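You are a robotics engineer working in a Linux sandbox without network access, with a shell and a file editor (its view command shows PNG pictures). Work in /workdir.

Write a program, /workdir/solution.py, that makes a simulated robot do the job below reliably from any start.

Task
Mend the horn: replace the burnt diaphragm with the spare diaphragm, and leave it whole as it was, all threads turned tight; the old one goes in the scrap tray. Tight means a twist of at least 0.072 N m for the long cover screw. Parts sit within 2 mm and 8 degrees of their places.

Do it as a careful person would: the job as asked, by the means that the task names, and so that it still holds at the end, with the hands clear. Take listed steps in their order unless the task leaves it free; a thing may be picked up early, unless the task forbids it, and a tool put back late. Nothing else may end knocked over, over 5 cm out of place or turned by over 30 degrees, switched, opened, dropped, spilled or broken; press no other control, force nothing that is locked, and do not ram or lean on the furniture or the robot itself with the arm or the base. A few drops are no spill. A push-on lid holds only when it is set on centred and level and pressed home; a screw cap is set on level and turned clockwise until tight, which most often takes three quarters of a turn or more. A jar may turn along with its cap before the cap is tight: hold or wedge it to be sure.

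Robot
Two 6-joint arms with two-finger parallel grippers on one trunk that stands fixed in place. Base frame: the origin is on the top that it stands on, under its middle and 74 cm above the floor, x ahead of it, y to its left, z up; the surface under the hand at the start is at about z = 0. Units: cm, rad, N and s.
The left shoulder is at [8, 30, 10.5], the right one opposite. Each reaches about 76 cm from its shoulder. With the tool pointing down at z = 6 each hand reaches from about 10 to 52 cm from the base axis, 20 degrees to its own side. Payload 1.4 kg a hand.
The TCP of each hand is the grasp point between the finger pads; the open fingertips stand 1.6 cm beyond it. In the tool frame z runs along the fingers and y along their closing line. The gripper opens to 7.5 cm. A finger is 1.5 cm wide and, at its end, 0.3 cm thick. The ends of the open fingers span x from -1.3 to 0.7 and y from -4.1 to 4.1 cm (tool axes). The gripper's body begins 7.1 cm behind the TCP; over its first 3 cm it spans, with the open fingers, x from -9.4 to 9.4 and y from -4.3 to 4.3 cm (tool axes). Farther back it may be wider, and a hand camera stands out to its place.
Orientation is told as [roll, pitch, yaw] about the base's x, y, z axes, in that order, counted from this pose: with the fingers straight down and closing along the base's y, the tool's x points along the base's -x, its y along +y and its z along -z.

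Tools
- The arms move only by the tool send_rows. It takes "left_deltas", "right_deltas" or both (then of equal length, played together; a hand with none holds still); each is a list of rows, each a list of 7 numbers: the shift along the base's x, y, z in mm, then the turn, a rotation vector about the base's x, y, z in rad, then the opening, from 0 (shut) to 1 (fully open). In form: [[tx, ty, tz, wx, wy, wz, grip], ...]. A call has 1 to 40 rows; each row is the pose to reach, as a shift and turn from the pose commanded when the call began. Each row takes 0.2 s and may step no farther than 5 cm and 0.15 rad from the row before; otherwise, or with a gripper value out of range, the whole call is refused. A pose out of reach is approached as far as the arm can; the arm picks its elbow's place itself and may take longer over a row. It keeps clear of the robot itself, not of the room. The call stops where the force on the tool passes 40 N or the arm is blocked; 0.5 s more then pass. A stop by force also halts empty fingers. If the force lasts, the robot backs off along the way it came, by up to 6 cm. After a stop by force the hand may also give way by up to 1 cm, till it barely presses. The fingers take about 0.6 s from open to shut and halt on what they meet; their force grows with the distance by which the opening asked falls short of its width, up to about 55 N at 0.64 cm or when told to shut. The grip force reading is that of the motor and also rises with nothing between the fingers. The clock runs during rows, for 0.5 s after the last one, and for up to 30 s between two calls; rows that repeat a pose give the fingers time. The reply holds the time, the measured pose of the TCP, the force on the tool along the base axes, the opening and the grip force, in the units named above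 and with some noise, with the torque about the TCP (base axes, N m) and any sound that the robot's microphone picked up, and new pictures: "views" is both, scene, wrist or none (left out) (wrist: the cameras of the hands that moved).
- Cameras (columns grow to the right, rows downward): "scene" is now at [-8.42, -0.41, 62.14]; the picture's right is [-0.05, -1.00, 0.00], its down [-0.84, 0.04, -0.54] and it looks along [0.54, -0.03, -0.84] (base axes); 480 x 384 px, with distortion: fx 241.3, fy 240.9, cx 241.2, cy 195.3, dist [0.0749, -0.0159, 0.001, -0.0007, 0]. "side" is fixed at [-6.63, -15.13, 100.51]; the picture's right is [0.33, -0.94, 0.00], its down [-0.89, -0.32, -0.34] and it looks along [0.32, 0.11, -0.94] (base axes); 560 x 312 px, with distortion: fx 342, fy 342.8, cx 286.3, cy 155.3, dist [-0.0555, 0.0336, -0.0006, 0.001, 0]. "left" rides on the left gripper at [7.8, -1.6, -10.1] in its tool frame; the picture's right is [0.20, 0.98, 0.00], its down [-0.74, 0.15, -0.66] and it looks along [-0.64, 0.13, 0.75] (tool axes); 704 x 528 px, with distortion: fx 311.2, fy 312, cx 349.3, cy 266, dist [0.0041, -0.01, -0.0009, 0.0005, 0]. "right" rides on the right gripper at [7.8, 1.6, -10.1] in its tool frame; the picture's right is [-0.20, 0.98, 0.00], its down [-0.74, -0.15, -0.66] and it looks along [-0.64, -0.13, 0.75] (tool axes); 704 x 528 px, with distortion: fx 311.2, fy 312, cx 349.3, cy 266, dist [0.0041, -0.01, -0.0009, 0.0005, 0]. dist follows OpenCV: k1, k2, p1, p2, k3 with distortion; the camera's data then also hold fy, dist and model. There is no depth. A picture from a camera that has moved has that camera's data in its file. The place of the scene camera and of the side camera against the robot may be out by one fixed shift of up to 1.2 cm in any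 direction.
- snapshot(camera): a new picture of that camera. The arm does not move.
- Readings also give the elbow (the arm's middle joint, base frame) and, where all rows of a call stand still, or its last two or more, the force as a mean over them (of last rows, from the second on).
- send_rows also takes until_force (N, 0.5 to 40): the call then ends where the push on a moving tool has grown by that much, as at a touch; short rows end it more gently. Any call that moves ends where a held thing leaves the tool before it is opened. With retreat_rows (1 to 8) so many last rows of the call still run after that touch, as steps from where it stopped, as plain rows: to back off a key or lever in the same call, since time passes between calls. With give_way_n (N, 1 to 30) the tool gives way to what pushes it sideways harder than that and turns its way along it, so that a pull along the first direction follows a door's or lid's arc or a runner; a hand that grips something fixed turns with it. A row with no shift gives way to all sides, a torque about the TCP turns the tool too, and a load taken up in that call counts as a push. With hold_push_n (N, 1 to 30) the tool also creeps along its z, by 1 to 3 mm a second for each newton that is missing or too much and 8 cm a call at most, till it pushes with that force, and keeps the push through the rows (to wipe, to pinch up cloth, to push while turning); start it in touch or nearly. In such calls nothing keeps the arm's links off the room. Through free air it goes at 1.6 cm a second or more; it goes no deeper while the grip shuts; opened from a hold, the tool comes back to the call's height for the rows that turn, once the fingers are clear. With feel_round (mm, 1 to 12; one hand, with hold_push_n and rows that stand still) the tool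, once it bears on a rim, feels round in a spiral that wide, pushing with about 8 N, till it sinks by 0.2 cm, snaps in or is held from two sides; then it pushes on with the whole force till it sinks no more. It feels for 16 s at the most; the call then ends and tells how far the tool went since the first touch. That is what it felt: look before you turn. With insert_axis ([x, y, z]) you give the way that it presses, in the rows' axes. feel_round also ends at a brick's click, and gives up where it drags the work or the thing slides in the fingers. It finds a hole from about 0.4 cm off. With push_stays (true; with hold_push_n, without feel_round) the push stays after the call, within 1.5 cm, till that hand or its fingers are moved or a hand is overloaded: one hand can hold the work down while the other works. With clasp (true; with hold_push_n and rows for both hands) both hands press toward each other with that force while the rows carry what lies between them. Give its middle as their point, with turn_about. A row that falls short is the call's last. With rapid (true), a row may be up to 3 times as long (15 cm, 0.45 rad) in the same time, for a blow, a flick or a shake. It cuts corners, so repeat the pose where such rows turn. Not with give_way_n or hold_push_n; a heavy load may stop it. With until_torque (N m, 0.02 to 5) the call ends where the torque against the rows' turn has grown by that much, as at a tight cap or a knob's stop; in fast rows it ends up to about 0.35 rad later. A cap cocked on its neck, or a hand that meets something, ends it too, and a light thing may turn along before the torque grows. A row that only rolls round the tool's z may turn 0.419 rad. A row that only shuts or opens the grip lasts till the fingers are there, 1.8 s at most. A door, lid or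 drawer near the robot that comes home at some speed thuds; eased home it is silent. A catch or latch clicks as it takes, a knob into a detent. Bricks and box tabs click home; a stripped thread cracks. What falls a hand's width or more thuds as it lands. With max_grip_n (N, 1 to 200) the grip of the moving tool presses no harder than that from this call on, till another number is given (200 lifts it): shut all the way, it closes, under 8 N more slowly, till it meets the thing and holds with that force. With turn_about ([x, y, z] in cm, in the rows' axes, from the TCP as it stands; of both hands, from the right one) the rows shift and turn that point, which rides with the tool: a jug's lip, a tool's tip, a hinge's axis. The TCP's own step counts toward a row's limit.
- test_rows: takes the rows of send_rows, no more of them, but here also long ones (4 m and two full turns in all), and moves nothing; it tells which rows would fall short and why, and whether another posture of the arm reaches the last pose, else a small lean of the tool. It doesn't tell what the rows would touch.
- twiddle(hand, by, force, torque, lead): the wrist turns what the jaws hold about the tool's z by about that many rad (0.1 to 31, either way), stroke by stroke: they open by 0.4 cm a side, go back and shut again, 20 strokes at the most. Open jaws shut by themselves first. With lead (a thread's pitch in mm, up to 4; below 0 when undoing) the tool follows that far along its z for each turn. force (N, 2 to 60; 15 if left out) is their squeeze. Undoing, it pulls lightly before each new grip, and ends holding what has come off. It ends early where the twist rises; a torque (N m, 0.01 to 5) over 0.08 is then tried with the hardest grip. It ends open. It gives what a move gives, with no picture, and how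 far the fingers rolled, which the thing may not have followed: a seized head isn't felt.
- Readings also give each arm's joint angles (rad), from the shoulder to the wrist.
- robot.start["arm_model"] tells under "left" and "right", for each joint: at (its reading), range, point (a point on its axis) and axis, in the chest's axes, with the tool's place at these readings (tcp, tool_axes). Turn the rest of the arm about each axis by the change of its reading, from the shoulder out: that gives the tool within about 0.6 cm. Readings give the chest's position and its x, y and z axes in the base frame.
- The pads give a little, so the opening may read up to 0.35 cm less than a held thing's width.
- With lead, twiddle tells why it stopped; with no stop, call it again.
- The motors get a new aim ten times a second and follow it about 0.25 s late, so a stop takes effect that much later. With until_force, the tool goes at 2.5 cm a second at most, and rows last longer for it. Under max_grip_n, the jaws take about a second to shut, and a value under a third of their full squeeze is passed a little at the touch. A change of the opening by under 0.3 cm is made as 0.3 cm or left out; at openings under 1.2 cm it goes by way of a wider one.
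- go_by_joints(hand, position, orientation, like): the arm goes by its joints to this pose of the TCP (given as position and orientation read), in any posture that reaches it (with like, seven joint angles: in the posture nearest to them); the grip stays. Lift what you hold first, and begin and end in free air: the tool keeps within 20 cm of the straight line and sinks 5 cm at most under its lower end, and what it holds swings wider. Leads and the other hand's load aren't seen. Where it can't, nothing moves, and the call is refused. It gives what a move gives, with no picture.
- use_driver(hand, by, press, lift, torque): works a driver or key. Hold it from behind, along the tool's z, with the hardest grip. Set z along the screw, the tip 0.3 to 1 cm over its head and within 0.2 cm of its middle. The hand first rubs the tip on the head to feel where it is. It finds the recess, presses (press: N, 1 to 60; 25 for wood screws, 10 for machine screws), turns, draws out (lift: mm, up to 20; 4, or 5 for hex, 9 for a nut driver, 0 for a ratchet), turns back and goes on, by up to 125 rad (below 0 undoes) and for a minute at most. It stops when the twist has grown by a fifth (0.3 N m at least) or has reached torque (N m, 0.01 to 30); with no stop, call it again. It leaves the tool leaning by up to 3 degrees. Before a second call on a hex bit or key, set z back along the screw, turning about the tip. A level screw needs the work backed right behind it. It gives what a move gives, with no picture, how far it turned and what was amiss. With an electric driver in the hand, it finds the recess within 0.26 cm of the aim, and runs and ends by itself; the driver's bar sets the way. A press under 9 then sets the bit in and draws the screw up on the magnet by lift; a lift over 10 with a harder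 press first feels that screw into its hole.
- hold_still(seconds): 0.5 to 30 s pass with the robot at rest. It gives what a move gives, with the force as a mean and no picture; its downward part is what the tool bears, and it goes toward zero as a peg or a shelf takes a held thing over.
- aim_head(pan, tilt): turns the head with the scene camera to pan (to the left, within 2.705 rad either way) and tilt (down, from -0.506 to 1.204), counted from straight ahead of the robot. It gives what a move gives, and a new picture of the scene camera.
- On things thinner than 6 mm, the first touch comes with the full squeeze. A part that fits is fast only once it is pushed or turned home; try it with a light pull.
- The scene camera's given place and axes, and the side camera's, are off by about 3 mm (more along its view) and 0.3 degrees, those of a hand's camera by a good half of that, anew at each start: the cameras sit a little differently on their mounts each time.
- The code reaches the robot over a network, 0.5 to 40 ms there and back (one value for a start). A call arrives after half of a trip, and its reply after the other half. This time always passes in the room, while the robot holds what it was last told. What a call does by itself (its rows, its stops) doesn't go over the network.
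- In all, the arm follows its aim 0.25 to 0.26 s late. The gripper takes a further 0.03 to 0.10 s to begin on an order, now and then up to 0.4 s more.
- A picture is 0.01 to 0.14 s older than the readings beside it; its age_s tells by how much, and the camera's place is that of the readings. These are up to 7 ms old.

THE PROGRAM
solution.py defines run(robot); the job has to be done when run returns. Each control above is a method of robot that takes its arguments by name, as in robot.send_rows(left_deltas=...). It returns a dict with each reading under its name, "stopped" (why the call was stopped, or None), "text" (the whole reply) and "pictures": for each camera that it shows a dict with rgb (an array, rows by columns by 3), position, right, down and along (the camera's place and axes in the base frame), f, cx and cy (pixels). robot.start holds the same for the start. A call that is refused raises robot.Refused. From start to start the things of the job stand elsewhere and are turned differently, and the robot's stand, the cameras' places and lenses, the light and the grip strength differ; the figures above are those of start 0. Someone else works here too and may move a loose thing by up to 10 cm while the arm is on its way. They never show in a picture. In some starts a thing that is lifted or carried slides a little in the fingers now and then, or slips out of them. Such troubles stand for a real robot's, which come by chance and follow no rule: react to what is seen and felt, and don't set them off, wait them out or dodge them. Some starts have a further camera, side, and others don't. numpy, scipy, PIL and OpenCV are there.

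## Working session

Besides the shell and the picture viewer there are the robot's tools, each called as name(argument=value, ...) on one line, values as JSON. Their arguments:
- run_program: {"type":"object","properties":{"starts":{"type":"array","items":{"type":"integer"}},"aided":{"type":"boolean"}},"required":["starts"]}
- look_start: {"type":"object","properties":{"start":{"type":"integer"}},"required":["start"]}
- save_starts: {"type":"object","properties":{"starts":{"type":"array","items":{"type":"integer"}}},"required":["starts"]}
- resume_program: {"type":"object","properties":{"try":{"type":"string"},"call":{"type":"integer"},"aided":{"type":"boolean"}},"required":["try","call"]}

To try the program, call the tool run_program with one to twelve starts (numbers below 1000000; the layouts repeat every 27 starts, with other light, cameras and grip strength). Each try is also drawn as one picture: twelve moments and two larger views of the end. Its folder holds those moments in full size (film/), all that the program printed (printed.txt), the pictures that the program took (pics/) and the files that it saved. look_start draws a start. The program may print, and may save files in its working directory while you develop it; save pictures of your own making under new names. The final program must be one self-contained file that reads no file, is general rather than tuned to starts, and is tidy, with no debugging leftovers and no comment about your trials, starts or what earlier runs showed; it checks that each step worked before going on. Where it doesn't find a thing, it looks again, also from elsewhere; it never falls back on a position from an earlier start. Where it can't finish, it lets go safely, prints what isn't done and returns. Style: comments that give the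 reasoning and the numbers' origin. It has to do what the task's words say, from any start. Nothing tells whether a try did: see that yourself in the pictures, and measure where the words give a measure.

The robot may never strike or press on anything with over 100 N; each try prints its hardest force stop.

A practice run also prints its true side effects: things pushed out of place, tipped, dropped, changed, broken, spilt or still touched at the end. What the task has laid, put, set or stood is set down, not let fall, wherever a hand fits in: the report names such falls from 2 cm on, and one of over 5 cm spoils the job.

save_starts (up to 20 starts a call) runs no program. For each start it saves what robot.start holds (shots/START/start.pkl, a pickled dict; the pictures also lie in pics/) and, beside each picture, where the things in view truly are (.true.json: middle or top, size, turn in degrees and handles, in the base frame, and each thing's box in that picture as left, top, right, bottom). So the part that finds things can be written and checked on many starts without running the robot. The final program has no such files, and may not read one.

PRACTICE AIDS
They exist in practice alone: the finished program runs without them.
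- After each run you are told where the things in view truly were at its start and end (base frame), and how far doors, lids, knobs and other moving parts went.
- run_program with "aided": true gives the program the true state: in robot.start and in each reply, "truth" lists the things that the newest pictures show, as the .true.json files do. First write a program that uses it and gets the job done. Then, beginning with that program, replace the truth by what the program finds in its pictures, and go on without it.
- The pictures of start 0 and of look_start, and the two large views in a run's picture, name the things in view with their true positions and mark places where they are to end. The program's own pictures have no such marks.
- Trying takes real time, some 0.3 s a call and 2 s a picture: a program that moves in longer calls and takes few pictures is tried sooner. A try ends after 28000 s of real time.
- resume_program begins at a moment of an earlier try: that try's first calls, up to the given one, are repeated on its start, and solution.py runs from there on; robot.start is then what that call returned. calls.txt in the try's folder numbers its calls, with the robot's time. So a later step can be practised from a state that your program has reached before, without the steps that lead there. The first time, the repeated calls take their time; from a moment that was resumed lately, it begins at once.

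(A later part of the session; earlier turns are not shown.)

```bash
cd /workdir; cat src/c_arm.py src/d_models.py
```

```text
# ---------------------------------------------------------------- what is known of the arms and things

class GiveUp(Exception):
    """A step that can't be finished."""


class Dropped(GiveUp):
    """A held thing has left the fingers."""


class HeldDown(GiveUp):
    """The cover doesn't come up because a screw is in its thread."""


class Belief:
    """One Kalman filter over the errors of both arms' readings and the poses of the things."""

    def __init__(self):
        self.members, self.cov = [], np.zeros((0, 0))

    def join(self, member, spread):
        """Take in a member with independent errors of that spread; gives its place in the filter."""
        place = slice(len(self.cov), len(self.cov) + len(spread))
        self.cov = np.pad(self.cov, (0, len(spread)))
        self.cov[place, place] = np.diag(np.square(spread))
        self.members.append(member)
        return place

    def update(self, G, doubt, step, doubt_after):
        """Take in a fit that moved the six numbers G @ errors by step and narrowed their doubt."""
        gain = self.cov @ G.T @ np.linalg.inv(doubt)
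        self.cov -= gain @ (doubt - doubt_after) @ gain.T
        self.cov = (self.cov + self.cov.T) / 2
        change = gain @ step
        for member in self.members:
            member.correct(change[member.place])


def carried(A, B):
    """The matrix that turns a nudge of pose A into that of a pose B which rides on it."""
    D = inv(B) @ A
    R = D[:3, :3]
    return np.block([[R, np.cross(D[:3, 3], R.T).T], [np.zeros((3, 3)), R]])


class Thing:
    """A thing with its model. It stands in the room, or rides on a holder: a hand or another thing."""

    def __init__(self, belief, name, solids):
        self.belief, self.name, self.solids = belief, name, solids
        self.corners = np.vstack([solid.corners() for solid in solids])
        self.holder, self.local, self.last_seen = None, None, None
        self.place = belief.join(self, np.zeros(6))

    @property
    def pose(self):
        return self.local if self.holder is None else self.holder.pose @ self.local

    @property
    def found(self):
        return self.local is not None and getattr(self.holder, 'found', True)

    def correct(self, change):
        if self.local is not None:
            self.local = nudge(self.local, change)

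    def slopes(self):
        """The nudge of its pose for each error in the filter."""
        G = np.zeros((6, len(self.belief.cov)))
        G[:, self.place] = np.eye(6)
        return G if self.holder is None else G + carried(self.holder.pose, self.pose) @ self.holder.slopes()

    def put(self, pose, spread, holder=None):
        """Forget what was known: it is within spread of pose, in its holder's axes if it has one."""
        self.holder, self.local = holder, pose
        self.belief.cov[self.place], self.belief.cov[:, self.place] = 0, 0
        self.loosen(spread)

    def hand_to(self, holder):
        """From now on it rides on holder (None: it stands), from where it is believed to be."""
        pose, G = self.pose, self.slopes()
        if holder is not None:
            G = G - carried(holder.pose, pose) @ holder.slopes()
        F = np.eye(len(self.belief.cov))
        F[self.place] = G
        self.belief.cov = F @ self.belief.cov @ F.T
        self.holder, self.local = holder, pose if holder is None else inv(holder.pose) @ pose

    def loosen(self, spread, axes=None):
        """Allow for a move of that spread, in its own axes or in those of the pose axes."""
        turned = np.eye(6) if axes is None else carried(axes, self.pose)
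        self.belief.cov[self.place, self.place] += turned * np.square(spread) @ turned.T


# ---------------------------------------------------------------- the arms

SHOULDER = np.eye(6)[1]
PINCH = np.array([0, 0, 1.2])       # the middle of the finger pads in the tool's axes
WRIST = np.array([-4.4, 0, -16.6])  # where the last two joints' axes meet


def hand_spheres(mirror, width, tips):
    """Spheres (x, y, z, radius in the tool's axes) that fill fingers, body, camera and wrist."""
    spheres = [(x, y, -8.7, 1.7) for x in (-7.8, -5.4, -3, -.8) for y in (-2.8, 0, 2.8)]
    spheres += [(7.8, 1.6 * mirror, -10.1, 3), (3.5, 0, -12, 2.5), (-4.4, 0, -12.5, 4.5), (-4.4, 0, -17, 5.5)]
    for z in (1.6, -.6, -2.6, -4.6, -6.4)[0 if tips else 1:]:
        # A finger is a wedge that widens by 0.93 cm and thickens by 0.27 cm for each cm from its tip.
        back, radius = -.8 - .93 * (1.8 - z), .15 + .135 * (1.8 - z)
        spheres += [(x, side * (width / 2 + radius), z, radius) for side in (-1, 1)
                    for x in np.linspace(back + radius, .7 - radius, int(-back / 2) + 2)]
    return np.array(spheres)


class Arm:
    """One arm: where its hand truly is, and how to get it to a pose in spite of its soft joints."""

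    # A joint moves only once its aim leads it by about this much (measured in small steps).
    PLAY = np.array([6.5, 13, 12, 7, 5, 5]) * 1e-3
    # No weight rests on the first joint's gear, so the arm trails that motor by this much (seen by camera).
    BACKLASH = .0025
    # Stiffness in N cm / rad, from how far each joint gives under the driver's weight.
    STIFFNESS = np.array([80, 80, 80, 10, 10, 10]) * 100.
    COUNT = .0015       # a turn below this can't be told from none

    def __init__(self, robot, belief, side):
        self.robot, self.belief, self.side = robot, belief, side
        self.mirror = 1 if side == 'right' else -1
        model = robot.start['arm_model'][side]
        chest = frame(np.array(robot.start['chest axes']).T, robot.start['chest position'])
        self.joints = [k for k, axis in enumerate(model['axis']) if any(axis)]
        self.zero, self.limits, points, axes = (np.array(model[k], float)[self.joints]
                                                for k in ('at', 'range', 'point', 'axis'))
        self.points = apply(chest, points)
        self.axes = axes @ chest[:3, :3].T / np.linalg.norm(axes, axis=1, keepdims=True)
        u, _, vt = np.linalg.svd(np.array(model['tool_axes'], float).T)
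        self.home = chest @ frame(u @ vt, model['tcp'])
        # Each joint truly stands at its reading + an offset + a share of its travel + a give under load
        # + a share of its backlash.
        self.errors = np.zeros(24)
        self.place = belief.join(self, np.r_[[.015, .025, .025, .045, .045, .045], [.02] * 6, [5e-5] * 6, [.4] * 6])
        self.forces = {}        # name: (point in the tool's axes, force of the hand on it in the base's axes)
        self.other, self.held, self.held_width = None, None, 0.
        self.q, self.slack, self.trim = self.zero, np.zeros(6), np.zeros(6)
        self.read(robot.start)
        self.opening, self.aim = min(1., self.width / 7.5), self.q + self.slack
        view = View(robot.start['pictures'][side])
        self.mount = fit_mount(view, inv(self.chain(self.q)[0]) @ view.pose, self.mirror, self.width)

    def read(self, reply, aims=()):
        # The joints read in steps of 0.1 degree; the pose, read to 0.1 mm and 1 mrad, refines them.
        q = np.array(reply[self.side + '_joint angles'])[self.joints]
        roll, pitch, yaw = reply[self.side + '_orientation']
        turn = rot(yaw * UP) @ rot([0, pitch, 0]) @ rot([roll, 0, 0]) @ np.diag([-1., 1., -1.])
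        T, J = self.chain(q)
        weight = np.r_[[.006] * 3, [.0004] * 3] ** -2
        miss = gap(T, frame(turn, reply[self.side + '_position']))
        q = q + np.linalg.solve(J.T * weight @ J + np.eye(6) / .0006 ** 2, J.T * weight @ miss)
        # The aims on the way here tell on which side of the backlash the arm was left.
        swing, before = self.q[0], self.slack[0]
        for aim in aims:
            swing = np.clip(swing, *(aim[0] - self.trim[0] + self.PLAY[0] * np.array([-1, 1])))
        self.slack[0] = np.clip(q[0] - swing, -self.BACKLASH, self.BACKLASH)
        q = q - self.slack
        # What the error model leaves out grows with the way travelled.
        self.loosen(.004 * np.sqrt(abs(q - self.q)) + .15 * abs(self.slack[0] - before) * np.eye(6)[0])
        self.q, self.width, self.reply = q, reply[self.side + '_gripper_width'], reply

    def correct(self, change):
        self.errors += change

    def loosen(self, spread):
        """Allow for a change of that spread in the joints' offsets."""
        offsets = self.place.start + np.arange(6)
        self.belief.cov[offsets, offsets] += np.square(spread)

    def links(self, q):
        """The tool's pose at joint angles q, and a point and the axis of each joint."""
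        T, points, axes = np.eye(4), [], []
        for point, axis, turn in zip(self.points, self.axes, q - self.zero):
            points.append(apply(T, point))
            axes.append(T[:3, :3] @ axis)
            R = rot(axis * turn)
            T = T @ frame(R, point - R @ point)
        return T @ self.home, np.array(points), np.array(axes)

    def chain(self, q):
        """The tool's pose at joint angles q, and its nudge for each joint's turn."""
        T, points, axes = self.links(q)
        return T, np.vstack([(np.cross(axes, T[:3, 3] - points) @ T[:3, :3]).T, (axes @ T[:3, :3]).T])

    def torques(self, q):
        if not self.forces:
            return np.zeros(6)
        T, J = self.chain(q)
        local = [(point, T[:3, :3].T @ force) for point, force in self.forces.values()]
        return J.T @ sum(np.r_[force, np.cross(point, force)] for point, force in local)

    def terms(self, q):
        return np.array([np.ones(6), q - self.zero, self.torques(q), self.slack])

    def angles(self, q):
        return q + (self.errors.reshape(4, 6) * self.terms(q)).sum(0)

    def truly(self, q):
        return self.chain(self.angles(q))

    @property
    def pose(self):
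        return self.truly(self.q)[0]

    def slopes(self):
        G = np.zeros((6, len(self.belief.cov)))
        J = self.truly(self.q)[1]
        G[:, self.place] = np.hstack([J * term for term in self.terms(self.q)])
        return G

    def solve(self, goal, q=None):
        """The readings at which the hand truly is at goal, or None if it is out of reach."""
        q = self.q if q is None else q
        weight = np.r_[1, 1, 1, 20, 20, 20]
        for _ in range(12):
            T, J = self.truly(q)
            miss, J = gap(T, goal) * weight, J * weight[:, None]
            if np.linalg.norm(miss) < .003:
                return q
            step = np.linalg.solve(J.T @ J + .05 * np.eye(6), J.T @ miss)
            # 0.05 rad short of the limits leaves room for the aim to lead the joint.
            q = np.clip(q + step / max(1, abs(step).max() / .5), self.limits[:, 0] + .05, self.limits[:, 1] - .05)
        return None

    def bearing(self, point):
        """The heading from the arm's foot to a point."""
        return np.arctan2(point[1] - self.points[0, 1], point[0] - self.points[0, 0])

    def range_of(self, pose):
        """The level distance from the arm's foot to a pose."""
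        return np.linalg.norm(pose[:2, 3] - self.points[0, :2])

    def folded(self, bearing):
        """Readings with the hand 18 cm out and 28 cm up, leaning by 45 degrees: above all on the table."""
        return np.array([bearing * self.mirror, -.68, 1.75, 1.29, np.pi / 2, 0])

    def reach(self, goal):
        """Like solve, but whatever the arm's present posture.

        The first guess is in closed form, from the arm model's build: the shoulder lies 2 cm ahead of
        the foot, three links of 26.4, 25.2 and 7.4 cm swing in one plane, and they end in the wrist.
        """
        wrist = apply(goal, WRIST)
        bearing = self.bearing(wrist)
        R = rot(-bearing * UP) @ goal[:3, :3] * [-1, 1, -1]
        pitch, roll, spin = np.arctan2(R[0, 2], R[2, 2]), np.arcsin(R[1, 2].clip(-1, 1)), np.arctan2(R[1, 0], R[1, 1])
        out = np.linalg.norm((wrist - self.points[0])[:2]) - 2 + 7.4 * np.sin(pitch)
        up = wrist[2] - self.points[1, 2] + 7.4 * np.cos(pitch)
        cosine = (out ** 2 + up ** 2 - 26.4 ** 2 - 25.2 ** 2) / (2 * 26.4 * 25.2)
        bend = np.arccos(np.clip(cosine, -1, .99))
        shoulder = np.arctan2(out, up) - np.arctan2(25.2 * np.sin(bend), 26.4 + 25.2 * np.cos(bend))
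        q = np.array([bearing * self.mirror, shoulder, bend + .24, np.pi + pitch - shoulder - bend - .24,
                      np.pi / 2 + roll * self.mirror, -spin * self.mirror])
        if cosine > 1.05 or (q < self.limits[:, 0] - .05).any() or (q > self.limits[:, 1] + .05).any():
            return None
        return self.solve(goal, q)

    def spheres(self, q, hand, upper_arm=False):
        """The spheres of hand, and spheres along the arm, in the base's axes."""
        T, joints, _ = self.links(self.angles(q))
        arm = [np.linspace(joints[k], joints[k + 1], 7) for k in ((1, 2) if upper_arm else (2,))]
        return np.vstack([np.c_[apply(T, hand[:, :3]), hand[:, 3]], np.c_[np.vstack(arm), [5.] * 7 * len(arm)]])

    def hand(self, load=True):
        spheres = hand_spheres(self.mirror, self.width, True)
        if self.held and load:
            corners = apply(self.held.local, self.held.corners)
            spheres = np.vstack([spheres, np.c_[corners, np.zeros(len(corners))]])
        return spheres

    def strain(self, q):
        return self.torques(q) / self.STIFFNESS

    def rows(self, start, stop, pace):
        """The number of even steps from start to stop in each of which the hand shifts and turns by less than pace."""
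        speeds = np.array([self.chain(at)[1] @ (stop - start) for at in np.linspace(start, stop, 3)])
        return int((np.linalg.norm(speeds.reshape(3, 2, 3), axis=2) / pace).max()) + 1

    def deltas(self, aims):
        """Joint aims as the robot's rows."""
        base = self.chain(self.aim)[0]
        rows = [[*10 * (T[:3, 3] - base[:3, 3]), *rotvec(T[:3, :3] @ base[:3, :3].T), self.opening]
                for T, _ in map(self.chain, aims)]
        return {self.side + '_deltas': np.array(rows).tolist()}

    def permits(self, goal):
        """Whether the robot's guard against meeting itself lets the hand come down to goal."""
        aims = [self.reach(shift(z=rise) @ goal) for rise in (4, 0)]
        return all(aim is not None for aim in aims) and 'short' not in self.robot.test_rows(**self.deltas(aims))['text']

    def send(self, aims, **options):
        """Play rows through these joint aims. False if the robot cut the move short."""
        # A row may step 5 cm and 0.15 rad at most, so longer steps are split.
        aims = [aim for a, b in zip([self.aim, *aims], aims)
                for aim in np.linspace(a, b, self.rows(a, b, (4.5, .135)) + 1)[1:]]
        for first in range(0, len(aims), 40):
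            some = aims[first:first + 40]
            reply = self.robot.send_rows(**self.deltas(some), **options)
            self.read(reply, [] if reply['stopped'] else some)
            self.aim = some[-1]
            for arm in (self, self.other) if reply['stopped'] else ():
                # After a stop the robot aims both arms at where they stand.
                arm.aim = arm.q + arm.slack
            self.other.read(reply)
            if self.held and self.width < self.held_width - .8:
                raise Dropped(f'the {self.held.name} slipped out of the {self.side} hand')
            if self.reply['stopped']:
                return False
            if 'out of reach' in self.reply['text'] and abs(self.lead()).max() > .03:
                self.aim = self.rest()
                return False
        return True

    def lead(self):
        return self.aim - self.q - self.trim - self.strain(self.q)

    def rest(self):
        """The aim that pulls on no joint, so that none slips."""
        return self.aim - self.lead() + self.slack

    def follow(self, route):
        """Lead the joints through route, each aim ahead by the play in the joint's direction."""
        aims, lead, last, run = [], np.clip(self.lead(), -self.PLAY, self.PLAY), self.q, np.zeros(6)
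        for q in route:
            step = np.where(abs(q - last) > self.COUNT / 2, q - last, 0)
            run = np.where(step * run < 0, 0, run) + step
            lead, last = np.where(step, np.sign(step) * self.PLAY, lead), last + step
            aims.append(last + lead + self.trim + self.strain(q))
        if not self.send(aims):
            return False
        # A joint that has run freely should trail its aim by just the play; what is left over is an offset.
        excess = np.clip(self.lead() - np.sign(run) * self.PLAY, -self.PLAY, self.PLAY)
        self.trim += .3 * excess * (abs(run) > 10 * self.COUNT)
        return True

    def glide(self, stops, pace=2.5):
        """Move through these readings, the hand pace cm a row at most."""
        route, q = [], self.q
        for stop in stops:
            rows = self.rows(q, stop, (pace, .04 * pace))
            # The first row is split as it also takes up the play, the last so that the joints catch up.
            steps = [.4, *range(1, rows), *(rows - np.array([.4, .15, .04, 0]))]
            route += [q + (stop - q) * step / rows for step in steps]
            q = stop
        return self.follow(route)

    def go(self, goal, pace=1.5):
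        """A short move to a pose."""
        stop = self.solve(goal)
        if stop is None:
            raise GiveUp(f'the {self.side} hand can not reach {goal[:3, 3].round(1)}')
        return self.glide([stop], pace)

    def settle(self, goal, within, turn, point=PINCH, tries=10):
        """Correct till a point (tool axes) is within those bounds (base axes) of its place at goal.

        Each joint that is moved lands a reading step or two off, and more if it has to turn back,
        so of all sets of joints the one is moved that promises the smallest miss.
        """
        scale, drag = 1 / np.r_[within, [turn] * 3], 0
        for attempt in range(tries + 1):
            T, J = self.truly(self.q)
            turned = np.kron(np.eye(2), T[:3, :3]) * scale[:, None]
            J = turned @ carried(T, T @ shift(*point)) @ J
            miss = turned @ gap(T @ shift(*point), goal @ shift(*point))
            if abs(miss).max() < 1 or attempt == tries:
                return abs(miss).max() < 1
            lead, options = self.lead() - drag, []
            for chosen in list(itertools.product((0, 1), repeat=6))[1:]:
                A = J * chosen
                step = np.linalg.solve(A.T @ A + np.eye(6) / .03 ** 2, A.T @ miss)
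                slack = abs(np.sign(step) * self.PLAY - lead)
                scatter = (A ** 2).sum(0) @ (.5 * self.COUNT + .06 * slack) ** 2
                options.append((np.sum((miss - A @ step) ** 2) + scatter, chosen, step))
            _, chosen, step = min(options)
            eased, before = np.clip(lead, -.6 * self.PLAY, .6 * self.PLAY), self.q
            self.send([self.aim - lead + np.where(chosen, .85 * step + np.sign(step) * self.PLAY, eased)] * 2)
            # A joint that stuck, or trails by more than the play, is led by that much more next time.
            lead, way = self.lead() - drag, np.sign(self.q - before) * (abs(self.q - before) > 1.5 * self.COUNT) * chosen
            excess = np.where(way, .5 * (lead - way * self.PLAY), lead - np.clip(lead, -self.PLAY, self.PLAY))
            drag += np.clip(excess, -self.PLAY, self.PLAY)

    def lever(self, q, point):
        """How far a point (tool axes) rises for each rad of the shoulder."""
        T, J = self.truly(q)
        return T[2, :3] @ (carried(T, T @ shift(*point)) @ J)[:3, 1]

    def above(self, goal, rise, point=PINCH):
        """The pose from which a dip of that much ends at goal."""
        q = self.reach(goal)
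        return shift(z=rise) @ goal if q is None else self.truly(q + SHOULDER * rise / self.lever(q, point))[0]

    def dip(self, rise, point=PINCH):
        """Raise or lower a point (tool axes) by the shoulder alone; gives how far it fell short.

        The shoulder is about level with the work, so this is a nearly plumb move, and as the other
        joints stay at rest it has none of their sideways scatter. It pushes with some 5 N at most.
        It takes the last 5 mm in two further steps so as not to overshoot.
        """
        lever, start = self.lever(self.q, point), self.q
        goal, way = self.q[1] + rise / lever, np.sign(rise / lever)
        aim = self.rest() + SHOULDER * way * self.PLAY[1]
        for share in (max(.5, 1 - .5 / max(abs(rise), .01)), .7, 1):
            turn = share * (goal - self.q[1])
            if turn * way < self.COUNT / 2:
                break
            rows = np.linspace(0, turn, int(abs(turn * lever) / .4) + 2)[1:]
            if not self.send([aim + SHOULDER * row for row in [*rows, rows[-1]]]) or way * self.lead()[1] > .035:
                break
            # Another joint that has crept meanwhile is drawn back.
            aim = np.where(SHOULDER, self.aim, self.rest() + 2 * (start - self.q))
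        return (goal - self.q[1]) * way * abs(lever)

    def grip(self, width, **options):
        self.opening = float(np.clip(width / 7.5, 0, 1))
        # Under a force limit the fingers may still be on their way when a call ends.
        for _ in range(5):
            before = self.width
            self.send([self.rest()] * 3, **options)
            if min(abs(self.width - width), abs(self.width - before)) < .15:
                break

    def let_go(self, width):
        self.held, self.forces = None, {}
        self.grip(width)

    def view(self):
        self.send([self.aim], views='wrist')
        view = View(self.reply['pictures'][self.side])
        hide_gripper(view, self.mount, self.mirror, self.width)
        view.pose = self.pose @ self.mount
        return view


# ---------------------------------------------------------------- models
# Sizes were measured from pictures taken all round each thing.

# The horn: origin on the table under its axis, x toward the far screw, red dot toward -y.
PLATE = 7.8
BOLTS = [4.1 * np.array([np.cos(a), np.sin(a)]) for a in np.radians([0, 120, -120])]
HORN = [Box('black', 6, 8, (0, .4), trim=1, step=.5),
        Drum('black', 4.8, (0, 1.6), edges=''), Drum('black', 3., (0, 4.8), edges=''),
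        Drum('steel', 5., (4.8, 5.4)), Drum('black', 5.2, (5.4, 7)), Drum('steel', 5., (7, PLATE)),
        Drum('steel', 3.45, (PLATE, PLATE + .35), bore=2.94, edges=''),
        Drum('red', .36, (PLATE, PLATE + .01), (0, -4.46), edges='t', step=.15),
        Drum('black', 1.76, (PLATE, PLATE + .01), edges='t'),
        *[Drum('black', .23, (PLATE, PLATE + .01), at, edges='t') for at in BOLTS]]

# The horn's parts, each with its origin in the middle of its underside.
COVER = [Drum('blue', 3.955, (0, 2.41)), Drum('blue', 1.945, (2.2, 3.75), edges='s'),
         Drum('blue', 1.795, (3, 4), edges='t'), *[Drum('blue', .725, (0, 2.49), at) for at in BOLTS],
         *[Drum('chrome', .45, (2.5, 3.3), at, edges='') for at in BOLTS]]
RING = [Drum('bright', 2.8, (-.03, .87), bore=2.08, edges='tbsij', step=.2)]
FRAME = [Drum('black', 2.8, (.03, 1.17), bore=1.83, step=.2), Drum('black', 2., (1, 1.33), bore=1.83, edges='i'),
         Box('red', .43, (-3.5, -2.6), (.03, .84), step=.12), Box('bright', .43, (2.6, 3.5), (.03, .84), step=.12)]
SPARE = [*FRAME, Drum('gold', 1.63, (0, 1.04), edges='')]
BURNT = [*FRAME, Drum('black', 1.83, (0, 1.04), edges='')]

# The driver: origin at its tip, z up the shaft, the way bar's green end toward +y.
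BAR = 10.25
DRIVER = [Box('green', 2.09, 2.09, (11.22, 22), fillet=.6), Box('black', 2.11, 1.3, (12.66, 19.09), step=.2),
          Drum('black', 1.43, (9.6, 11.22), edges='s', step=.15), Drum('black', 1., (8.6, 9.6), edges=''),
          Box('green', .4, (0, 3), (BAR - .5, BAR + .5), step=0), Box('red', .4, (-3, 0), (BAR - .5, BAR + .5), step=0),
          Rod(.3, (2.3, 8.6)), Rod(.27, (.5, 2.3))]

# The other things, each with its origin on the table under its middle. The tool block lies along x
# and has the plain screwdriver in its far hole; STAND is the place of the driver's tip in it.
STAND = np.array([-4.15, 0, .6])
BLOCK = [Box('wood', 9.5, 3.5, (0, 7), step=.5), Drum('chrome', .3, (7, 10), (4.15, 0), edges=''),
         Drum('yellow', 1.5, (10, 19.6), (4.15, 0), edges='')]
TRAY = [Box('red', 6.2, 6.2, (0, .4), step=0),
        *[Box('red', x, y, (0, 3), trim=.5, step=.5) for wall in ((-6.5, -6.2), (6.2, 6.5))
          for x, y in ((wall, 6.5), (6.5, wall))]]
SCREW_BLOCK = [Box('wood', 2, 4.8, (0, 2.6))]
PAD = [Box('pink', 4, 4, (0, .8))]
BOTTLE = [Drum('bright', 1.7, (0, 6), edges='s'), Drum('blue', .95, (6.4, 8.2))]

MODELS = {'horn': HORN, 'cover': COVER, 'ring': RING, 'burnt diaphragm': BURNT, 'spare diaphragm': SPARE,
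          'driver': DRIVER, 'tool block': BLOCK, 'scrap tray': TRAY, 'pad': PAD,
          'screw block': SCREW_BLOCK, 'bottle': BOTTLE}

# How a thing is picked out where its place isn't known: the colour of a patch on it, the patch's
# middle in the thing's axes, its area in cm2, and the turns in degrees from which a fit is tried.
SIGNS = {
    'horn': ('blue', (0, 0, 10), (20, 110), (-30, 0, 30)),
    'tool block': ('wood', (0, 0, 5), (50, 400), (-60, -40, -20, 0, 20, 40, 60)),
    'scrap tray': ('red', (0, 0, 1.5), (50, 260), (-30, 0, 30)),
    'screw block': ('wood', (0, 0, 1.5), (20, 80), (-60, -30, 0, 30, 60, 90)),
    'pad': ('pink', (0, 0, .6), (20, 90), (-30, 0, 30)),
    'bottle': ('blue', (0, 0, 7.5), (1.5, 9), (0,)),
    'cover': ('blue', (0, 0, 2), (20, 110), (-40, 0, 40))}

# The robot's own fixed parts: the post of the head with its flange, and the foot of each arm with
# the space over its mounting plate that the robot keeps the hands out of (mapped with test_rows).
FIXTURES = [Drum('black', 3.5, (0, 70)), Drum('black', 6, (0, 2)),
            *[Drum('black', 5.5, (0, 15), (6, y)) for y in (30, -30)],
            *[Box('black', (1, 9.5), (y - 9.7, y + 9.7), (0, 4.8)) for y in (30, -30)]]
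```

```bash
cd /workdir; cat src/e_bench.py
```

```text
# ---------------------------------------------------------------- finding things and moving among them

FLAT = np.array([0, 0, .02, .003, .003, 0])     # how well a thing on the table keeps to its plane
ASLANT = np.array([0, 0, .5, .12, .12, 0])      # the same for a part that may lie on something or lean on it
NUDGE = np.array([.8, .8, 0, 0, 0, .1])         # how far a touch may push a thing along the table
SLIP = np.repeat([.4, .1], 3)                   # how far a thing may shift in the fingers or in the horn
LEAFLET_FACE = np.array([-.85, 0, .53])         # the leaflet leans back by a little over 30 degrees


class Bench:
    """The arms and the things on the table."""

    def __init__(self, robot):
        self.robot, self.belief = robot, Belief()
        self.arms = self.left, self.right = [Arm(robot, self.belief, side) for side in ('left', 'right')]
        self.left.other, self.right.other = self.right, self.left
        self.things = {name: Thing(self.belief, name, solids) for name, solids in MODELS.items()}
        self.horn, self.cover, self.ring, self.burnt, self.spare, self.driver, self.block, self.tray, self.pad = \
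            list(self.things.values())[:9]
        self.diaphragms = self.burnt, self.spare
        self.false_leads = []

    @property
    def back(self):
        """How far ahead the table is free: the leaflet stands behind the horn and its parts, a finger's breadth off."""
        return max((thing.pose[0, 3] + (11 if thing is self.horn else 5.5) for thing in self.known()
                    if thing is self.horn or thing.name in PARTS), default=70)

    def known(self, *but):
        return [thing for thing in self.things.values() if thing.found and thing not in but]

    def making_way(self, arm):
        """The other arm, unless it holds something: plans need not mind where it is now."""
        return [] if arm.other.held else [arm.other]

    def picture(self, arm):
        view, other = arm.view(), arm.other
        hide_spheres(view, other.spheres(other.q, other.hand(load=False), True))
        return view

    def overview(self):
        """The head camera's picture of the whole table, with the arms swung out of its way."""
        for arm in self.arms:
            self.travel(arm, arm.folded(-.8 * arm.mirror))
        view = View(self.robot.aim_head(pan=-.15, tilt=.95)['pictures']['scene'])
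        for arm in self.arms:
            hide_spheres(view, arm.spheres(arm.q, arm.hand(load=False), True))
        return view

    def fit(self, view, arm, thing, again=False):
        """Refine a thing's pose by a picture from that hand; False if it isn't seen."""
        camera = inv(arm.pose @ arm.mount)
        guess, others = camera @ thing.pose, [(t.solids, camera @ t.pose) for t in self.known(thing)]
        G = thing.slopes() - carried(arm.pose, thing.pose) @ arm.slopes()
        # The models and the camera's mount are good to about 0.2 mm and 0.1 degree.
        doubt = G @ self.belief.cov @ G.T + np.diag(np.repeat([.02, .002], 3) ** 2)
        fit, upset = Fit(view, thing.solids, guess, doubt, others), (0, np.zeros(6))
        turn = tab_turn(view, thing.solids, fit.pose, others) if thing in (self.cover, *self.diaphragms) and not again else 0
        if turn:
            thing.local = thing.local @ upright(0 * UP, turn + gap(guess, fit.pose)[5])
            thing.loosen([0, 0, 0, 0, 0, .04])
            return self.fit(view, arm, thing, again=True)
        # Where that fits poorly, a joint may have jumped across its backlash, as it does when its load
        # changes sides; or the thing may have been nudged or have slid in the fingers.
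        unsure = [a for a in self.arms if a not in view.gauged and abs(G[:, a.place]).max() > 1e-6]
        joints = np.hstack([np.zeros((6, 0)), *(G[:, a.place][:, :6] for a in unsure)])
        upsets = [(2 * Arm.BACKLASH, np.zeros(6))] * bool(unsure) + [(2 * Arm.BACKLASH, NUDGE if thing.holder is None else SLIP)]
        for jump, move in upsets:
            if fit.share < .85:
                wider = Fit(view, thing.solids, guess, doubt + jump ** 2 * joints @ joints.T + np.diag(move ** 2), others)
                if wider.sound() and wider.count > 1.2 * fit.count + 3:
                    fit, upset = wider, (jump, move)
        if not fit.sound():
            return False
        view.gauged += unsure
        for jumper in unsure:
            jumper.loosen(upset[0])
        thing.loosen(upset[1])
        self.belief.update(G, fit.prior, gap(guess, fit.pose), fit.doubt)
        thing.last_seen = thing.pose
        return True

    def see(self, arm, *things):
        """Take a picture with that hand and refine these things by it; gives those that were seen."""
        view = self.picture(arm)
        return [thing for thing in things if self.fit(view, arm, thing)]

    def leads(self, view, label, thing):
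        """The poses from which a fit of a thing is worth trying."""
        if thing in self.diaphragms:
            leads = [lead @ upright(0 * UP, turn) for lead in dark_rings(view, [2.3], thing is self.spare)[:5]
                     for turn in (0, -.3, .3)]
        elif thing is self.ring:
            # It mirrors the table, but the shadow along it makes a dark ring.
            leads = [upright(lead[:3, 3], yaw_of(thing.last_seen)) for lead in dark_rings(view, [1.9, 2.4, 2.9])
                     if np.linalg.norm((lead - thing.last_seen)[:2, 3]) < 18]
        elif thing is self.horn and self.cover.holder is not thing:
            # With no colour to go by, the 10 cm round its last place are combed.
            leads = [upright([*thing.last_seen[:2, 3] + step, 0], yaw_of(thing.last_seen))
                     for step in itertools.product((0, -4, 4, -8, 8, -12, 12), repeat=2)]
        else:
            colour, spot, areas, turns = SIGNS[thing.name]
            yaw = yaw_of(thing.pose) if thing is self.cover else 0
            leads = [upright(place, yaw + np.radians(turn)) @ shift(*-np.array(spot))
                     for place in patches(view, label, colour, spot[2], areas) for turn in turns]
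        return [lead for lead in leads if self.may_stand(thing, lead)]

    def may_stand(self, thing, pose):
        """Whether a place is in reach, not taken by something else and not yet looked at in vain."""
        place = pose[:3, 3]
        return (min(arm.range_of(pose) for arm in self.arms) < 56
                and all(solid.distance(place[None])[0] > 1 for solid in FIXTURES)
                and all(np.linalg.norm(place - lead) > 3 for t, lead in self.false_leads if t is thing)
                and all(solid.distance(apply(inv(t.pose), [place + .6 * UP]))[0] > .3
                        for t in self.known(thing, self.pad, self.tray) if t.holder is None for solid in t.solids))

    def search(self, view, thing):
        """Look all over a picture for a thing that stands on the table; False if it isn't there."""
        label, camera = labels(view), inv(view.pose)
        riders = [t for t in self.things.values() if t.holder is thing]
        others = [(t.solids, camera @ t.pose) for t in self.known(thing, *riders)]
        small = thing in (self.ring, *self.diaphragms)
        rest = ASLANT if small or thing is self.cover else FLAT
        doubt = np.diag(np.array([1.5, 1.5, .6, .03, .03, .3]) ** 2 + rest ** 2)
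        best, pose = .35, None
        for lead in self.leads(view, label, thing):
            T = camera @ lead
            if small and T[2, 3] > 50:
                # From this far its edges blur together, so the lead is taken on trust if it is in sight.
                if pose is None and cast(others, apply(T, [UP]))[0][0] > 1:
                    pose = lead
                continue
            fit = Fit(view, thing.solids, T, doubt, others + [(t.solids, T @ t.local) for t in riders])
            if fit.share > best and fit.count > 15:
                scene = [(thing.solids, fit.pose), *((t.solids, fit.pose @ t.local) for t in riders)]
                rating = fit.share * agreement(view, label, scene)
                if rating > best:
                    best, pose = rating, view.pose @ fit.pose
        if pose is not None:
            # The head camera's place may be out by 1.2 cm, and a hand's as much before its first look.
            thing.put(upright([*pose[:2, 3], 0], yaw_of(pose)), rest + [1.2, 1.2, 0, 0, 0, .1])
        return pose is not None

    def hunt(self, thing):
        """Find a thing with the head camera or else with the hands', which also see behind the horn."""
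        if self.search(self.overview(), thing):
            return
        for swing, arm in itertools.product((1., .4, -.3), self.arms):
            if not arm.held:
                self.travel(arm, arm.folded(swing * arm.mirror) + [0, .14, .05, 0, 0, 0])
                view = self.picture(arm)
                if thing is not self.horn and self.horn.found:
                    self.fit(view, arm, self.horn)
                    view.pose = arm.pose @ arm.mount
                if self.search(view, thing):
                    return
        raise GiveUp(f'the {thing.name} is nowhere to be seen')

    def viewpoints(self, arm, thing):
        """Readings from which that hand's camera has a clear sight of a thing, the nearest first."""
        middle = apply(thing.pose, (thing.corners.min(0) + thing.corners.max(0)) / 2)
        others = [(t.solids, t.pose) for t in self.known(thing, arm.held) if t.holder is not thing]
        others.append(([Drum('black', 8, (0, 17), arm.points[0, :2])], np.eye(4)))     # the arm's own shoulder
        # A load hides the middle of the picture, so a hand that holds something looks past it.
        aside = 8 if arm.held else 0
        for (tilt, back, height), swing in itertools.product(
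                ((.3, 2, 11), (.3, 4, 16), (.6, 9, 16), (.6, 13, 22), (.6, 14, 26), (.1, -1, 9)), (0, .6, -.6, 1.2, -1.2)):
            pose = upright([*middle[:2], 0], arm.bearing(middle) + swing) @ hand_pose([-back, aside, height], 0, tilt)
            q, eye = arm.reach(pose), (pose @ arm.mount)[:3, 3]
            if q is not None and self.room(arm, [q], ignore=self.making_way(arm))[0] > 3:
                rays = middle + [[2, 0, 0], [-2, 0, 0], [0, 2, 0], [0, -2, 0]] - eye
                if cast([(solids, shift(*-eye) @ T) for solids, T in others], rays)[0].min() > .95:
                    yield q

    def inspect(self, thing, *arms):
        """Look at a standing thing with the first of arms that can, and find it again if it isn't there."""
        self.false_leads = []
        for _ in range(4):
            for arm, q in itertools.islice(((arm, q) for arm in arms for q in self.viewpoints(arm, thing)), 2):
                self.stand_back(arm.other)
                self.travel(arm, q)
                view, before = self.picture(arm), thing.pose
                # A diaphragm's round outline fits at any turn, so its turn is always sought anew.
                if thing not in self.diaphragms and self.fit(view, arm, thing):
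                    return
                if self.search(view, thing) and self.fit(view, arm, thing):
                    if np.linalg.norm(gap(before, thing.pose)[:2]) < 4:
                        return
                    break
            else:
                self.false_leads.append((thing, thing.pose[:3, 3]))
                self.hunt(thing)
        raise GiveUp(f'the {thing.name} can not be seen well')

    def room(self, arm, readings, hand=None, ignore=()):
        """At each of these readings, the least distance from the arm and its load to anything else."""
        hand, other = arm.hand() if hand is None else hand, arm.other
        spheres = np.array([arm.spheres(q, hand) for q in readings])
        points = spheres[..., :3].reshape(-1, 3)
        gaps = [points[:, 2], (points - [self.back, 0, 0]) @ LEAFLET_FACE]
        gaps += [solid.distance(points) for solid in FIXTURES]
        if other not in ignore:
            # The robot itself keeps its arms about 2 cm farther apart than they need.
            far = other.spheres(other.q, other.hand(), True)
            gaps.append((cdist(points, far[:, :3]) - far[:, 3]).min(1) - 2)
        for thing in self.known(arm.held, other.held, *ignore):
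            local = apply(inv(thing.pose), points)
            gaps += [solid.distance(local) for solid in thing.solids]
        return (np.min(gaps, 0).reshape(len(readings), -1) - spheres[..., 3]).min(1)

    def way(self, arm, stop):
        """A short way to the readings stop that keeps 2 cm from everything, or less only near its ends."""
        ends = arm.q, stop
        rooms = self.room(arm, ends)

        def free(a, b):
            readings = np.linspace(a, b, int(abs(b - a).max() / .05) + 2)
            near = np.min([room + 8 * abs(readings - end).max(1) for room, end in zip(rooms, ends)], 0)
            return (self.room(arm, readings) > np.minimum(near, 2.2) - .2).all()

        def turnings(q, draws):
            lifted = [q - SHOULDER * lift for lift in (0, .12, .25, .4)]
            drawn_in = [q + share * (arm.folded(q[0] * arm.mirror) - q) for share in (.5, 1)]
            drawn = lifted[2] + np.random.default_rng(0).normal(0, [.2, .2, .2, .3, .2, .7], (draws, 6))
            options = np.clip([*lifted, *drawn_in, *drawn], arm.limits[:, 0] + .04, arm.limits[:, 1] - .04)
            return [q, *(option for option in options[1:] if free(q, option))]

        if free(*ends):
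            return [stop]
        for draws in (0, 40):
            ways = [np.array([arm.q, a, b, stop]) for a, b in itertools.product(*(turnings(q, draws) for q in ends))]
            for way in sorted(ways, key=lambda way: np.linalg.norm(np.diff(way, axis=0) * [1, 1, 1, .5, .5, .3], axis=1).sum()):
                if free(way[1], way[2]):
                    return [b for a, b in zip(way, way[1:]) if (a != b).any()]
        raise GiveUp(f'there is no free way for the {arm.side} arm')

    def travel(self, arm, goal):
        """Move to a pose or to joint readings, round whatever is in the way."""
        stop = goal if goal.shape == (6,) else arm.reach(goal)
        if stop is None:
            raise GiveUp(f'the {arm.side} hand can not reach {goal[:3, 3].round(1)}')
        for _ in range(3):
            if abs(stop - arm.q).max() < .025:
                return
            if arm.glide(self.way(arm, stop)):
                # In free air no joint trails by twice its play, unless the robot's aim has shifted.
                arm.trim += arm.lead() - np.clip(arm.lead(), -2 * arm.PLAY, 2 * arm.PLAY)
                return
        raise GiveUp(f'the {arm.side} arm is held up on its way')

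    def stand_back(self, arm):
        """Take an empty hand out of the other's way."""
        if not arm.held:
            self.travel(arm, arm.folded(-.3 * arm.mirror))

    def survey(self):
        """Fold the arms away and find what is on the table."""
        for arm in self.arms:
            # Nothing is known yet, so each arm rises in its own plane with its fingers drawn in.
            arm.grip(1.5)
            arm.glide([arm.q - .45 * SHOULDER, arm.folded(0)])
            arm.grip(7.5)
        self.cover.put(shift(z=PLATE), [.04, .04, .02, .003, .003, .01], self.horn)
        self.driver.put(shift(*STAND), [.15, .15, .03, .02, .02, .1], self.block)
        view = self.overview()
        for name in ('horn', 'tool block', 'scrap tray', 'screw block', 'pad', 'bottle', 'spare diaphragm'):
            self.search(view, self.things[name])
        for thing in (self.horn, self.block, self.tray, self.spare):
            if not thing.found:
                self.hunt(thing)
        # The horn is large and plain to see, so it is the best thing to gauge each arm's errors by.
        for arm in self.arms:
            self.inspect(self.horn, arm)
```

```bash
cd /workdir; cat src/f_parts.py
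```

```text
# ---------------------------------------------------------------- handling the horn's parts

# seat: height of its underside in the horn. grip: height of the pinch on it; the fingers end 0.85 cm
# lower, just above what lies beneath. hover: height over the seat at which it touches nothing yet.
# The weights (N) are reckoned from how far the wrist gives under each.
Part = collections.namedtuple('Part', 'seat grip width opening squeeze hover weight')
DIAPHRAGM = Part(PLATE, 1.5, 5.4, 7.5, 15, .7, .1)
PARTS = {'cover': Part(PLATE, 3.45, 3.9, 5.4, 20, .8, .9), 'ring': Part(9., 1.25, 5.4, 7.5, 15, .5, .3),
         'burnt diaphragm': DIAPHRAGM, 'spare diaphragm': DIAPHRAGM}
SLIDE = np.array([.12, .02, .12, .01, .03, .01])    # how far a part may slide in the fingers (tool axes)

# A way to hold a part: the arm, and the pose of its hand in the part's axes.
Grip = collections.namedtuple('Grip', 'arm pose')


class Fitter(Bench):
    """Moves parts between the horn and the table."""

    def __init__(self, robot):
        super().__init__(robot)
        self.failed = []    # (arm, pose of its hand) of each grip that went wrong

    def seat_of(self, part):
        return self.horn.pose @ shift(z=PARTS[part.name].seat)

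    def cramped(self, place):
        """Whether a place is so near an arm's foot that the robot's guard may refuse a grip there."""
        return min(arm.range_of(place) for arm in self.arms) < 21

    def opening(self, part, place):
        return PARTS[part.name].width + 1 if self.cramped(place) else PARTS[part.name].opening

    def space(self, part, grip, place):
        """The room round the open hand at a part in that place, and on its way down; -1 if it is out of reach."""
        arm, pose = grip.arm, place @ grip.pose
        if abs(wrap(heading_of(pose) - arm.bearing(pose[:3, 3]))) > 1.8:
            return -1
        low = arm.reach(pose)
        high = None if low is None else arm.solve(shift(z=4) @ pose, low)
        if high is None:
            return -1
        hand = hand_spheres(arm.mirror, self.opening(part, place), False)
        return self.room(arm, np.linspace(low, high, 3), hand, [part, *self.making_way(arm)]).min()

    def grips(self, part, options, place, needed=.7):
        """The grips (arm, heading, tilt) of options for which there is room with the part in that place.

        The roomiest come first, but those like one that has failed come last.
        """
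        def failures(grip):
            return sum(arm is grip.arm and np.linalg.norm(gap(place @ grip.pose, pose) * np.repeat([1, 10], 3)) < 3
                       for arm, pose in self.failed)

        grips = [Grip(arm, hand_pose(PARTS[part.name].grip * UP, heading, tilt) @ shift(*-PINCH))
                 for arm, heading, tilt in options]
        rated = [(min(self.space(part, grip, place), 2), grip) for grip in grips]
        return [grip for space, grip in sorted(rated, key=lambda pair: 5 * failures(pair[1]) - pair[0]) if space > needed]

    def permitted(self, part, grips):
        """Those of the grips that the robot's guard allows where the part lies."""
        if not self.cramped(part.pose):
            return grips
        for arm in self.arms:
            self.stand_back(arm)
            if not arm.held:
                arm.grip(self.opening(part, part.pose))
        return [grip for grip in grips if grip.arm.permits(part.pose @ grip.pose)]

    def horn_heading(self):
        """The left hand's heading at the horn: straight from its arm, but well off the diaphragm's tabs."""
        return np.clip(self.left.bearing(self.horn.pose[:3, 3]) - yaw_of(self.horn.pose), -1.3, -.9)

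    def horn_grips(self, part, place, needed=.7):
        """The left hand's grips on a part in that place that also serve at the horn."""
        # Leaning more reaches farther, but brings the hand's camera within 1.5 cm of the table.
        lean = np.interp(self.left.range_of(self.horn.pose), (52, 57), (.6, .76))
        options = [(self.left, self.horn_heading() + swing, lean) for swing in (0, -.1, .1, -.2, .2)]
        return [grip for grip in self.grips(part, options, place, needed)
                if self.left.reach(shift(z=5) @ self.seat_of(part) @ grip.pose) is not None]

    def any_grips(self, part, arms):
        """The grips by which a part can be lifted from where it lies."""
        if part.holder is self.horn:
            return self.horn_grips(part, part.pose)
        # Closing within 40 degrees of the line of a diaphragm's tabs would meet the tabs.
        headings = [a for a in np.radians(range(0, 360, 15)) if part not in self.diaphragms or abs(np.sin(a)) > .64]
        options = []
        for arm, tilt in itertools.product(arms, (.3, .1, .6, .75, -.2, -.4)):
            ahead = arm.bearing(part.pose[:3, 3]) - yaw_of(part.pose)
            options += [(arm, heading, tilt) for heading in sorted(headings, key=lambda a: abs(wrap(a - ahead)))]
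        return self.permitted(part, self.grips(part, options, part.pose))

    def spots(self, part):
        """Free places on the table in easy reach of the left hand, the roomier and nearer first."""
        foot = self.left.points[0] * [1, 1, 0]
        spots = np.array([foot + radius * np.array([np.cos(a), np.sin(a), 0])
                          for radius in range(26, 47, 4) for a in np.arange(-1.5, .9, .1)])
        gaps = [solid.distance(spots) for solid in FIXTURES]
        for thing in self.known(part):
            gaps += [solid.distance(apply(inv(thing.pose), spots)) for solid in thing.solids]
            if thing is self.tray or thing.name in PARTS and thing.holder is None:
                # The hand's camera needs the 14 cm before each thing that the hand has yet to visit.
                toward = (foot - thing.pose[:3, 3]) / np.linalg.norm(foot - thing.pose[:3, 3])
                gaps.append(cdist(spots, thing.pose[:3, 3] + np.outer([6, 10, 14], toward)).min(1) - 2.5)
        free = np.min(gaps, 0) - abs(part.corners[:, :2]).max()
        cost = .1 * np.linalg.norm(spots - part.pose[:3, 3], axis=1) - np.minimum(free, 4)
        # The table ends beyond y = 50.
        usable = (free > 1.5) & (spots[:, 0] < self.back - 6) & (spots[:, 1] < 50)
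        return [spots[k] for k in np.argsort(cost) if usable[k] and not self.cramped(upright(spots[k]))]

    def waiting_place(self, part, grips):
        """One of the grips, and a place for a part from which the left hand can later put it into the horn.

        If no single move turns it far enough, this gives one that turns it part of the way.
        """
        spots = self.spots(part)[:40]
        for needed, turns in ((1.9, (0, .35, -.35, .7, -.7)), (1.1, (0, .35, -.35, .7, -.7, 1.4, -1.4, 2.1, -2.1))):
            for turn, spot in itertools.product(turns, spots):
                place = upright(spot, self.left.bearing(spot) - self.horn_heading() + turn)
                if abs(turn) > 1 or self.horn_grips(part, place, needed):
                    for grip in grips:
                        if self.space(part, grip, place) > needed:
                            return grip, place
        raise GiveUp(f'there is no room to move the {part.name}')

    def approach(self, part, grip):
        """Bring the open fingers round a part, looking on the way; False if that doesn't come off."""
        arm = grip.arm
        self.stand_back(arm.other)
        self.travel(arm, arm.above(part.pose @ grip.pose, 5))
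        arm.grip(self.opening(part, part.pose))
        for rise in (2, 0, None):
            if part not in self.see(arm, *self.sights(part)):
                return False
            if rise is not None:
                arm.go(arm.above(part.pose @ grip.pose, rise), pace=.8)
        arm.settle(part.pose @ grip.pose, (.15, .15, .1), .025)
        return np.linalg.norm(gap(arm.pose, part.pose @ grip.pose)[:3]) < .5

    def sights(self, part):
        return [self.horn, part] if part.holder is self.horn else [part]

    def pick(self, part, grip):
        """Take a part and lift it clear; False if it wasn't where expected or wasn't caught."""
        arm, size, holder, opening = grip.arm, PARTS[part.name], part.holder, self.opening(part, part.pose)
        if self.approach(part, grip):
            arm.grip(0, max_grip_n=size.squeeze)
            if abs(arm.width - size.width) < .35:
                self.take(arm, part)
                arm.forces['weight'] = (part.local[:3, 3], size.weight * UP)
                if part is not self.cover or holder is None or self.cover_comes_free():
                    arm.dip(3)
                    self.check_load(arm, *[holder] * bool(holder))
                    return True
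                arm.dip(size.seat - part.pose[2, 3])
                part.hand_to(holder)
                arm.let_go(opening)
                arm.dip(3)
                raise HeldDown('a screw holds the cover down')
            arm.grip(opening)
        self.failed.append((arm, part.pose @ grip.pose))
        arm.dip(3)
        arm.grip(7.5)
        return False

    def cover_comes_free(self):
        """Lift the cover a little. If a screw holds, it stays down, tilts, or drags the light horn along."""
        before = self.horn.pose
        if self.left.dip(1.6) > .7 or not self.check_load(self.left, self.horn):
            return False
        lift = gap(self.seat_of(self.cover), self.cover.pose)
        return lift[2] > .8 and np.linalg.norm(lift[3:5]) < .15 and np.linalg.norm(gap(before, self.horn.pose)[:3]) < .5

    def take(self, arm, thing):
        """The fingers have closed on a thing, which moves it a little."""
        arm.held, arm.held_width = thing, arm.width
        thing.hand_to(arm)
        thing.loosen([.1, .1, .05, .02, .02, .03])

    def check_load(self, arm, *others):
        """Look how the held part sits in the fingers now; gives those of the others that were seen."""
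        view, part = self.picture(arm), arm.held
        part.loosen(SLIDE, arm.pose @ shift(*PINCH))
        self.fit(view, arm, part)
        return [thing for thing in others if self.fit(view, arm, thing)]

    def set_down(self, arm, place):
        """Stand the held part on the table or in the tray."""
        part = arm.held
        self.travel(arm, arm.above(place @ inv(part.local), 4.5))
        self.check_load(arm)
        arm.go(arm.above(place @ inv(part.local), 1.2))
        # Aiming 2.5 mm too low makes sure of the touch and presses with a newton or two.
        arm.dip(place[2, 3] - part.pose[2, 3] - .25)
        part.put(upright([*part.pose[:2, 3], place[2, 3]], yaw_of(part.pose)), FLAT + [.4, .4, 0, 0, 0, .03])
        arm.let_go(self.opening(part, place))
        arm.dip(3.5)
        self.see(arm, part)
        arm.grip(7.5)

    def sits(self, part):
        """Whether a part is within 1.6 mm of its seat, level to 2 degrees and turned by less than 5.

        The task allows 2 mm and 8 degrees; the rest is left for the camera's error.
        """
        miss = gap(self.seat_of(part), part.pose)
        turn = 0 if part is self.ring else abs(miss[5])
        return np.linalg.norm(miss[:3]) < .16 and np.linalg.norm(miss[3:5]) < .035 and turn < .09

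    def hover(self, part, rise):
        """The left hand's pose that has a part that far over its seat: the cover level, the others ready to dip."""
        seated = self.seat_of(part) @ inv(part.local)
        if part is self.cover:
            return shift(z=rise) @ seated
        # As the wrist gives, a dip ends about 0.8 mm farther out than it is aimed.
        short = rot(heading_of(seated) * UP) @ [-.08, 0, 0]
        return self.left.above(shift(*short) @ seated, rise, part.local[:3, 3])

    def line_up(self, part):
        """Bring the held part just over its seat; False if the horn is lost from sight on the way."""
        arm, low = self.left, PARTS[part.name].hover
        self.travel(arm, self.hover(part, 5))
        for rise in (2.8, low + .5 * (part is self.cover), None):
            if not self.check_load(arm, self.horn):
                return False
            if rise is not None:
                arm.go(self.hover(part, rise), pace=.8)
        for _ in range(4):
            arm.settle(self.hover(part, low), (.06, .06, .12), .012, part.local[:3, 3])
            if len(self.see(arm, self.horn, part)) < 2:
                return False
            miss = np.linalg.norm((part.pose - self.hover(part, low) @ part.local)[:2, 3])
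            if miss < .09:
                break
        return miss < .15

    def seat(self, part):
        """Set the held part into the horn and let go; True if it then sits in its place."""
        arm, size = self.left, PARTS[part.name]
        for _ in range(3):
            if self.line_up(part):
                break
            arm.dip(size.seat + 5 - part.pose[2, 3])
            self.inspect(self.horn, arm)
        else:
            raise GiveUp(f'the {part.name} could not be lined up with the horn')
        # The cover's screws hang 5 mm out of it. If it is held while they enter their threads, they are
        # wrenched aside and jam. So it is let go with their tips just over the holes, and they guide it home.
        if part is not self.cover:
            arm.dip(size.seat - part.pose[2, 3] - .05, part.local[:3, 3])
        part.put(upright(size.seat * UP, yaw_of(inv(self.horn.pose) @ part.pose)), np.repeat([.15, .03], 3), self.horn)
        arm.let_go(size.opening)
        arm.dip(3)
        seen = self.see(arm, self.horn, part)
        arm.grip(7.5)
        return len(seen) == 2 and self.sits(part)

    def nearest_arms(self, part):
        return sorted((arm for arm in self.arms if not arm.held), key=lambda arm: arm.range_of(part.pose))

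    def persist(self, part, attempt):
        """Repeat an attempt at a part till it works, finding the part anew each time."""
        for _ in range(7):
            if part.holder is None:
                self.inspect(part, *self.nearest_arms(part))
            try:
                if attempt(part):
                    return
            except Dropped as trouble:
                print(f'{trouble}; looking for it')
                self.recover(part)
            if part.holder is self.horn:
                self.inspect(self.horn, self.left)
        raise GiveUp(f'the {part.name} could not be moved')

    def recover(self, part):
        """A part has fallen: it is looked for under the hand, all over the table, and in the horn."""
        arm, part.last_seen, fell = part.holder, part.pose, inv(self.horn.pose) @ part.pose
        part.put(upright([*part.pose[:2, 3], 0], yaw_of(part.pose)), ASLANT + [2, 2, 0, 0, 0, .3])
        arm.let_go(7.5)
        arm.dip(3)
        try:
            self.inspect(part, *self.nearest_arms(part))
        except GiveUp:
            if not self.find_in_horn(part, fell):
                raise

    def find_in_horn(self, part, fell):
        """Whether a part that fell from that pose over the horn is seen in its seat or near it."""
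        for share in (0, .5, 1):
            place = upright([*share * fell[:2, 3].clip(-4, 4), PARTS[part.name].seat], yaw_of(fell))
            part.put(place, ASLANT + [.7, .7, 0, 0, 0, .2], self.horn)
            self.inspect(self.horn, self.left)
            if self.see(self.left, part):
                return True
        return False

    def park_part(self, part):
        """Move a part to where it can wait for the left hand."""
        grip, place = self.waiting_place(part, self.any_grips(part, self.nearest_arms(part)))
        if not self.pick(part, grip):
            return False
        self.set_down(grip.arm, place)
        return True

    def make_ready(self, part):
        """True if the left hand can take a part the right way round for the horn; else it is moved."""
        if not self.cramped(part.pose) and self.horn_grips(part, part.pose, 1):
            return True
        self.park_part(part)
        return False

    def scrap(self, part):
        """Lay a part in the middle of the scrap tray."""
        self.inspect(self.tray, self.left)
        grips = self.any_grips(part, [self.left])
        if not grips or not self.pick(part, grips[0]):
            return False
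        self.inspect(self.tray, self.left)
        floor = apply(self.tray.pose, .4 * UP)
        places = [upright(floor, self.left.bearing(floor) - heading_of(grips[0].pose) + turn)
                  for turn in (0, .3, -.3, .6, -.6)]
        self.set_down(self.left, max(places, key=lambda place: min(self.space(part, grips[0], place), 1.3)))
        return abs(gap(self.tray.pose, part.pose)[:2]).max() < 3

    def install(self, part):
        """Put a part into the horn."""
        if part.holder is None and not self.make_ready(part):
            return False
        grips = self.horn_grips(part, part.pose)
        return bool(grips) and self.pick(part, grips[0]) and self.seat(part)
```

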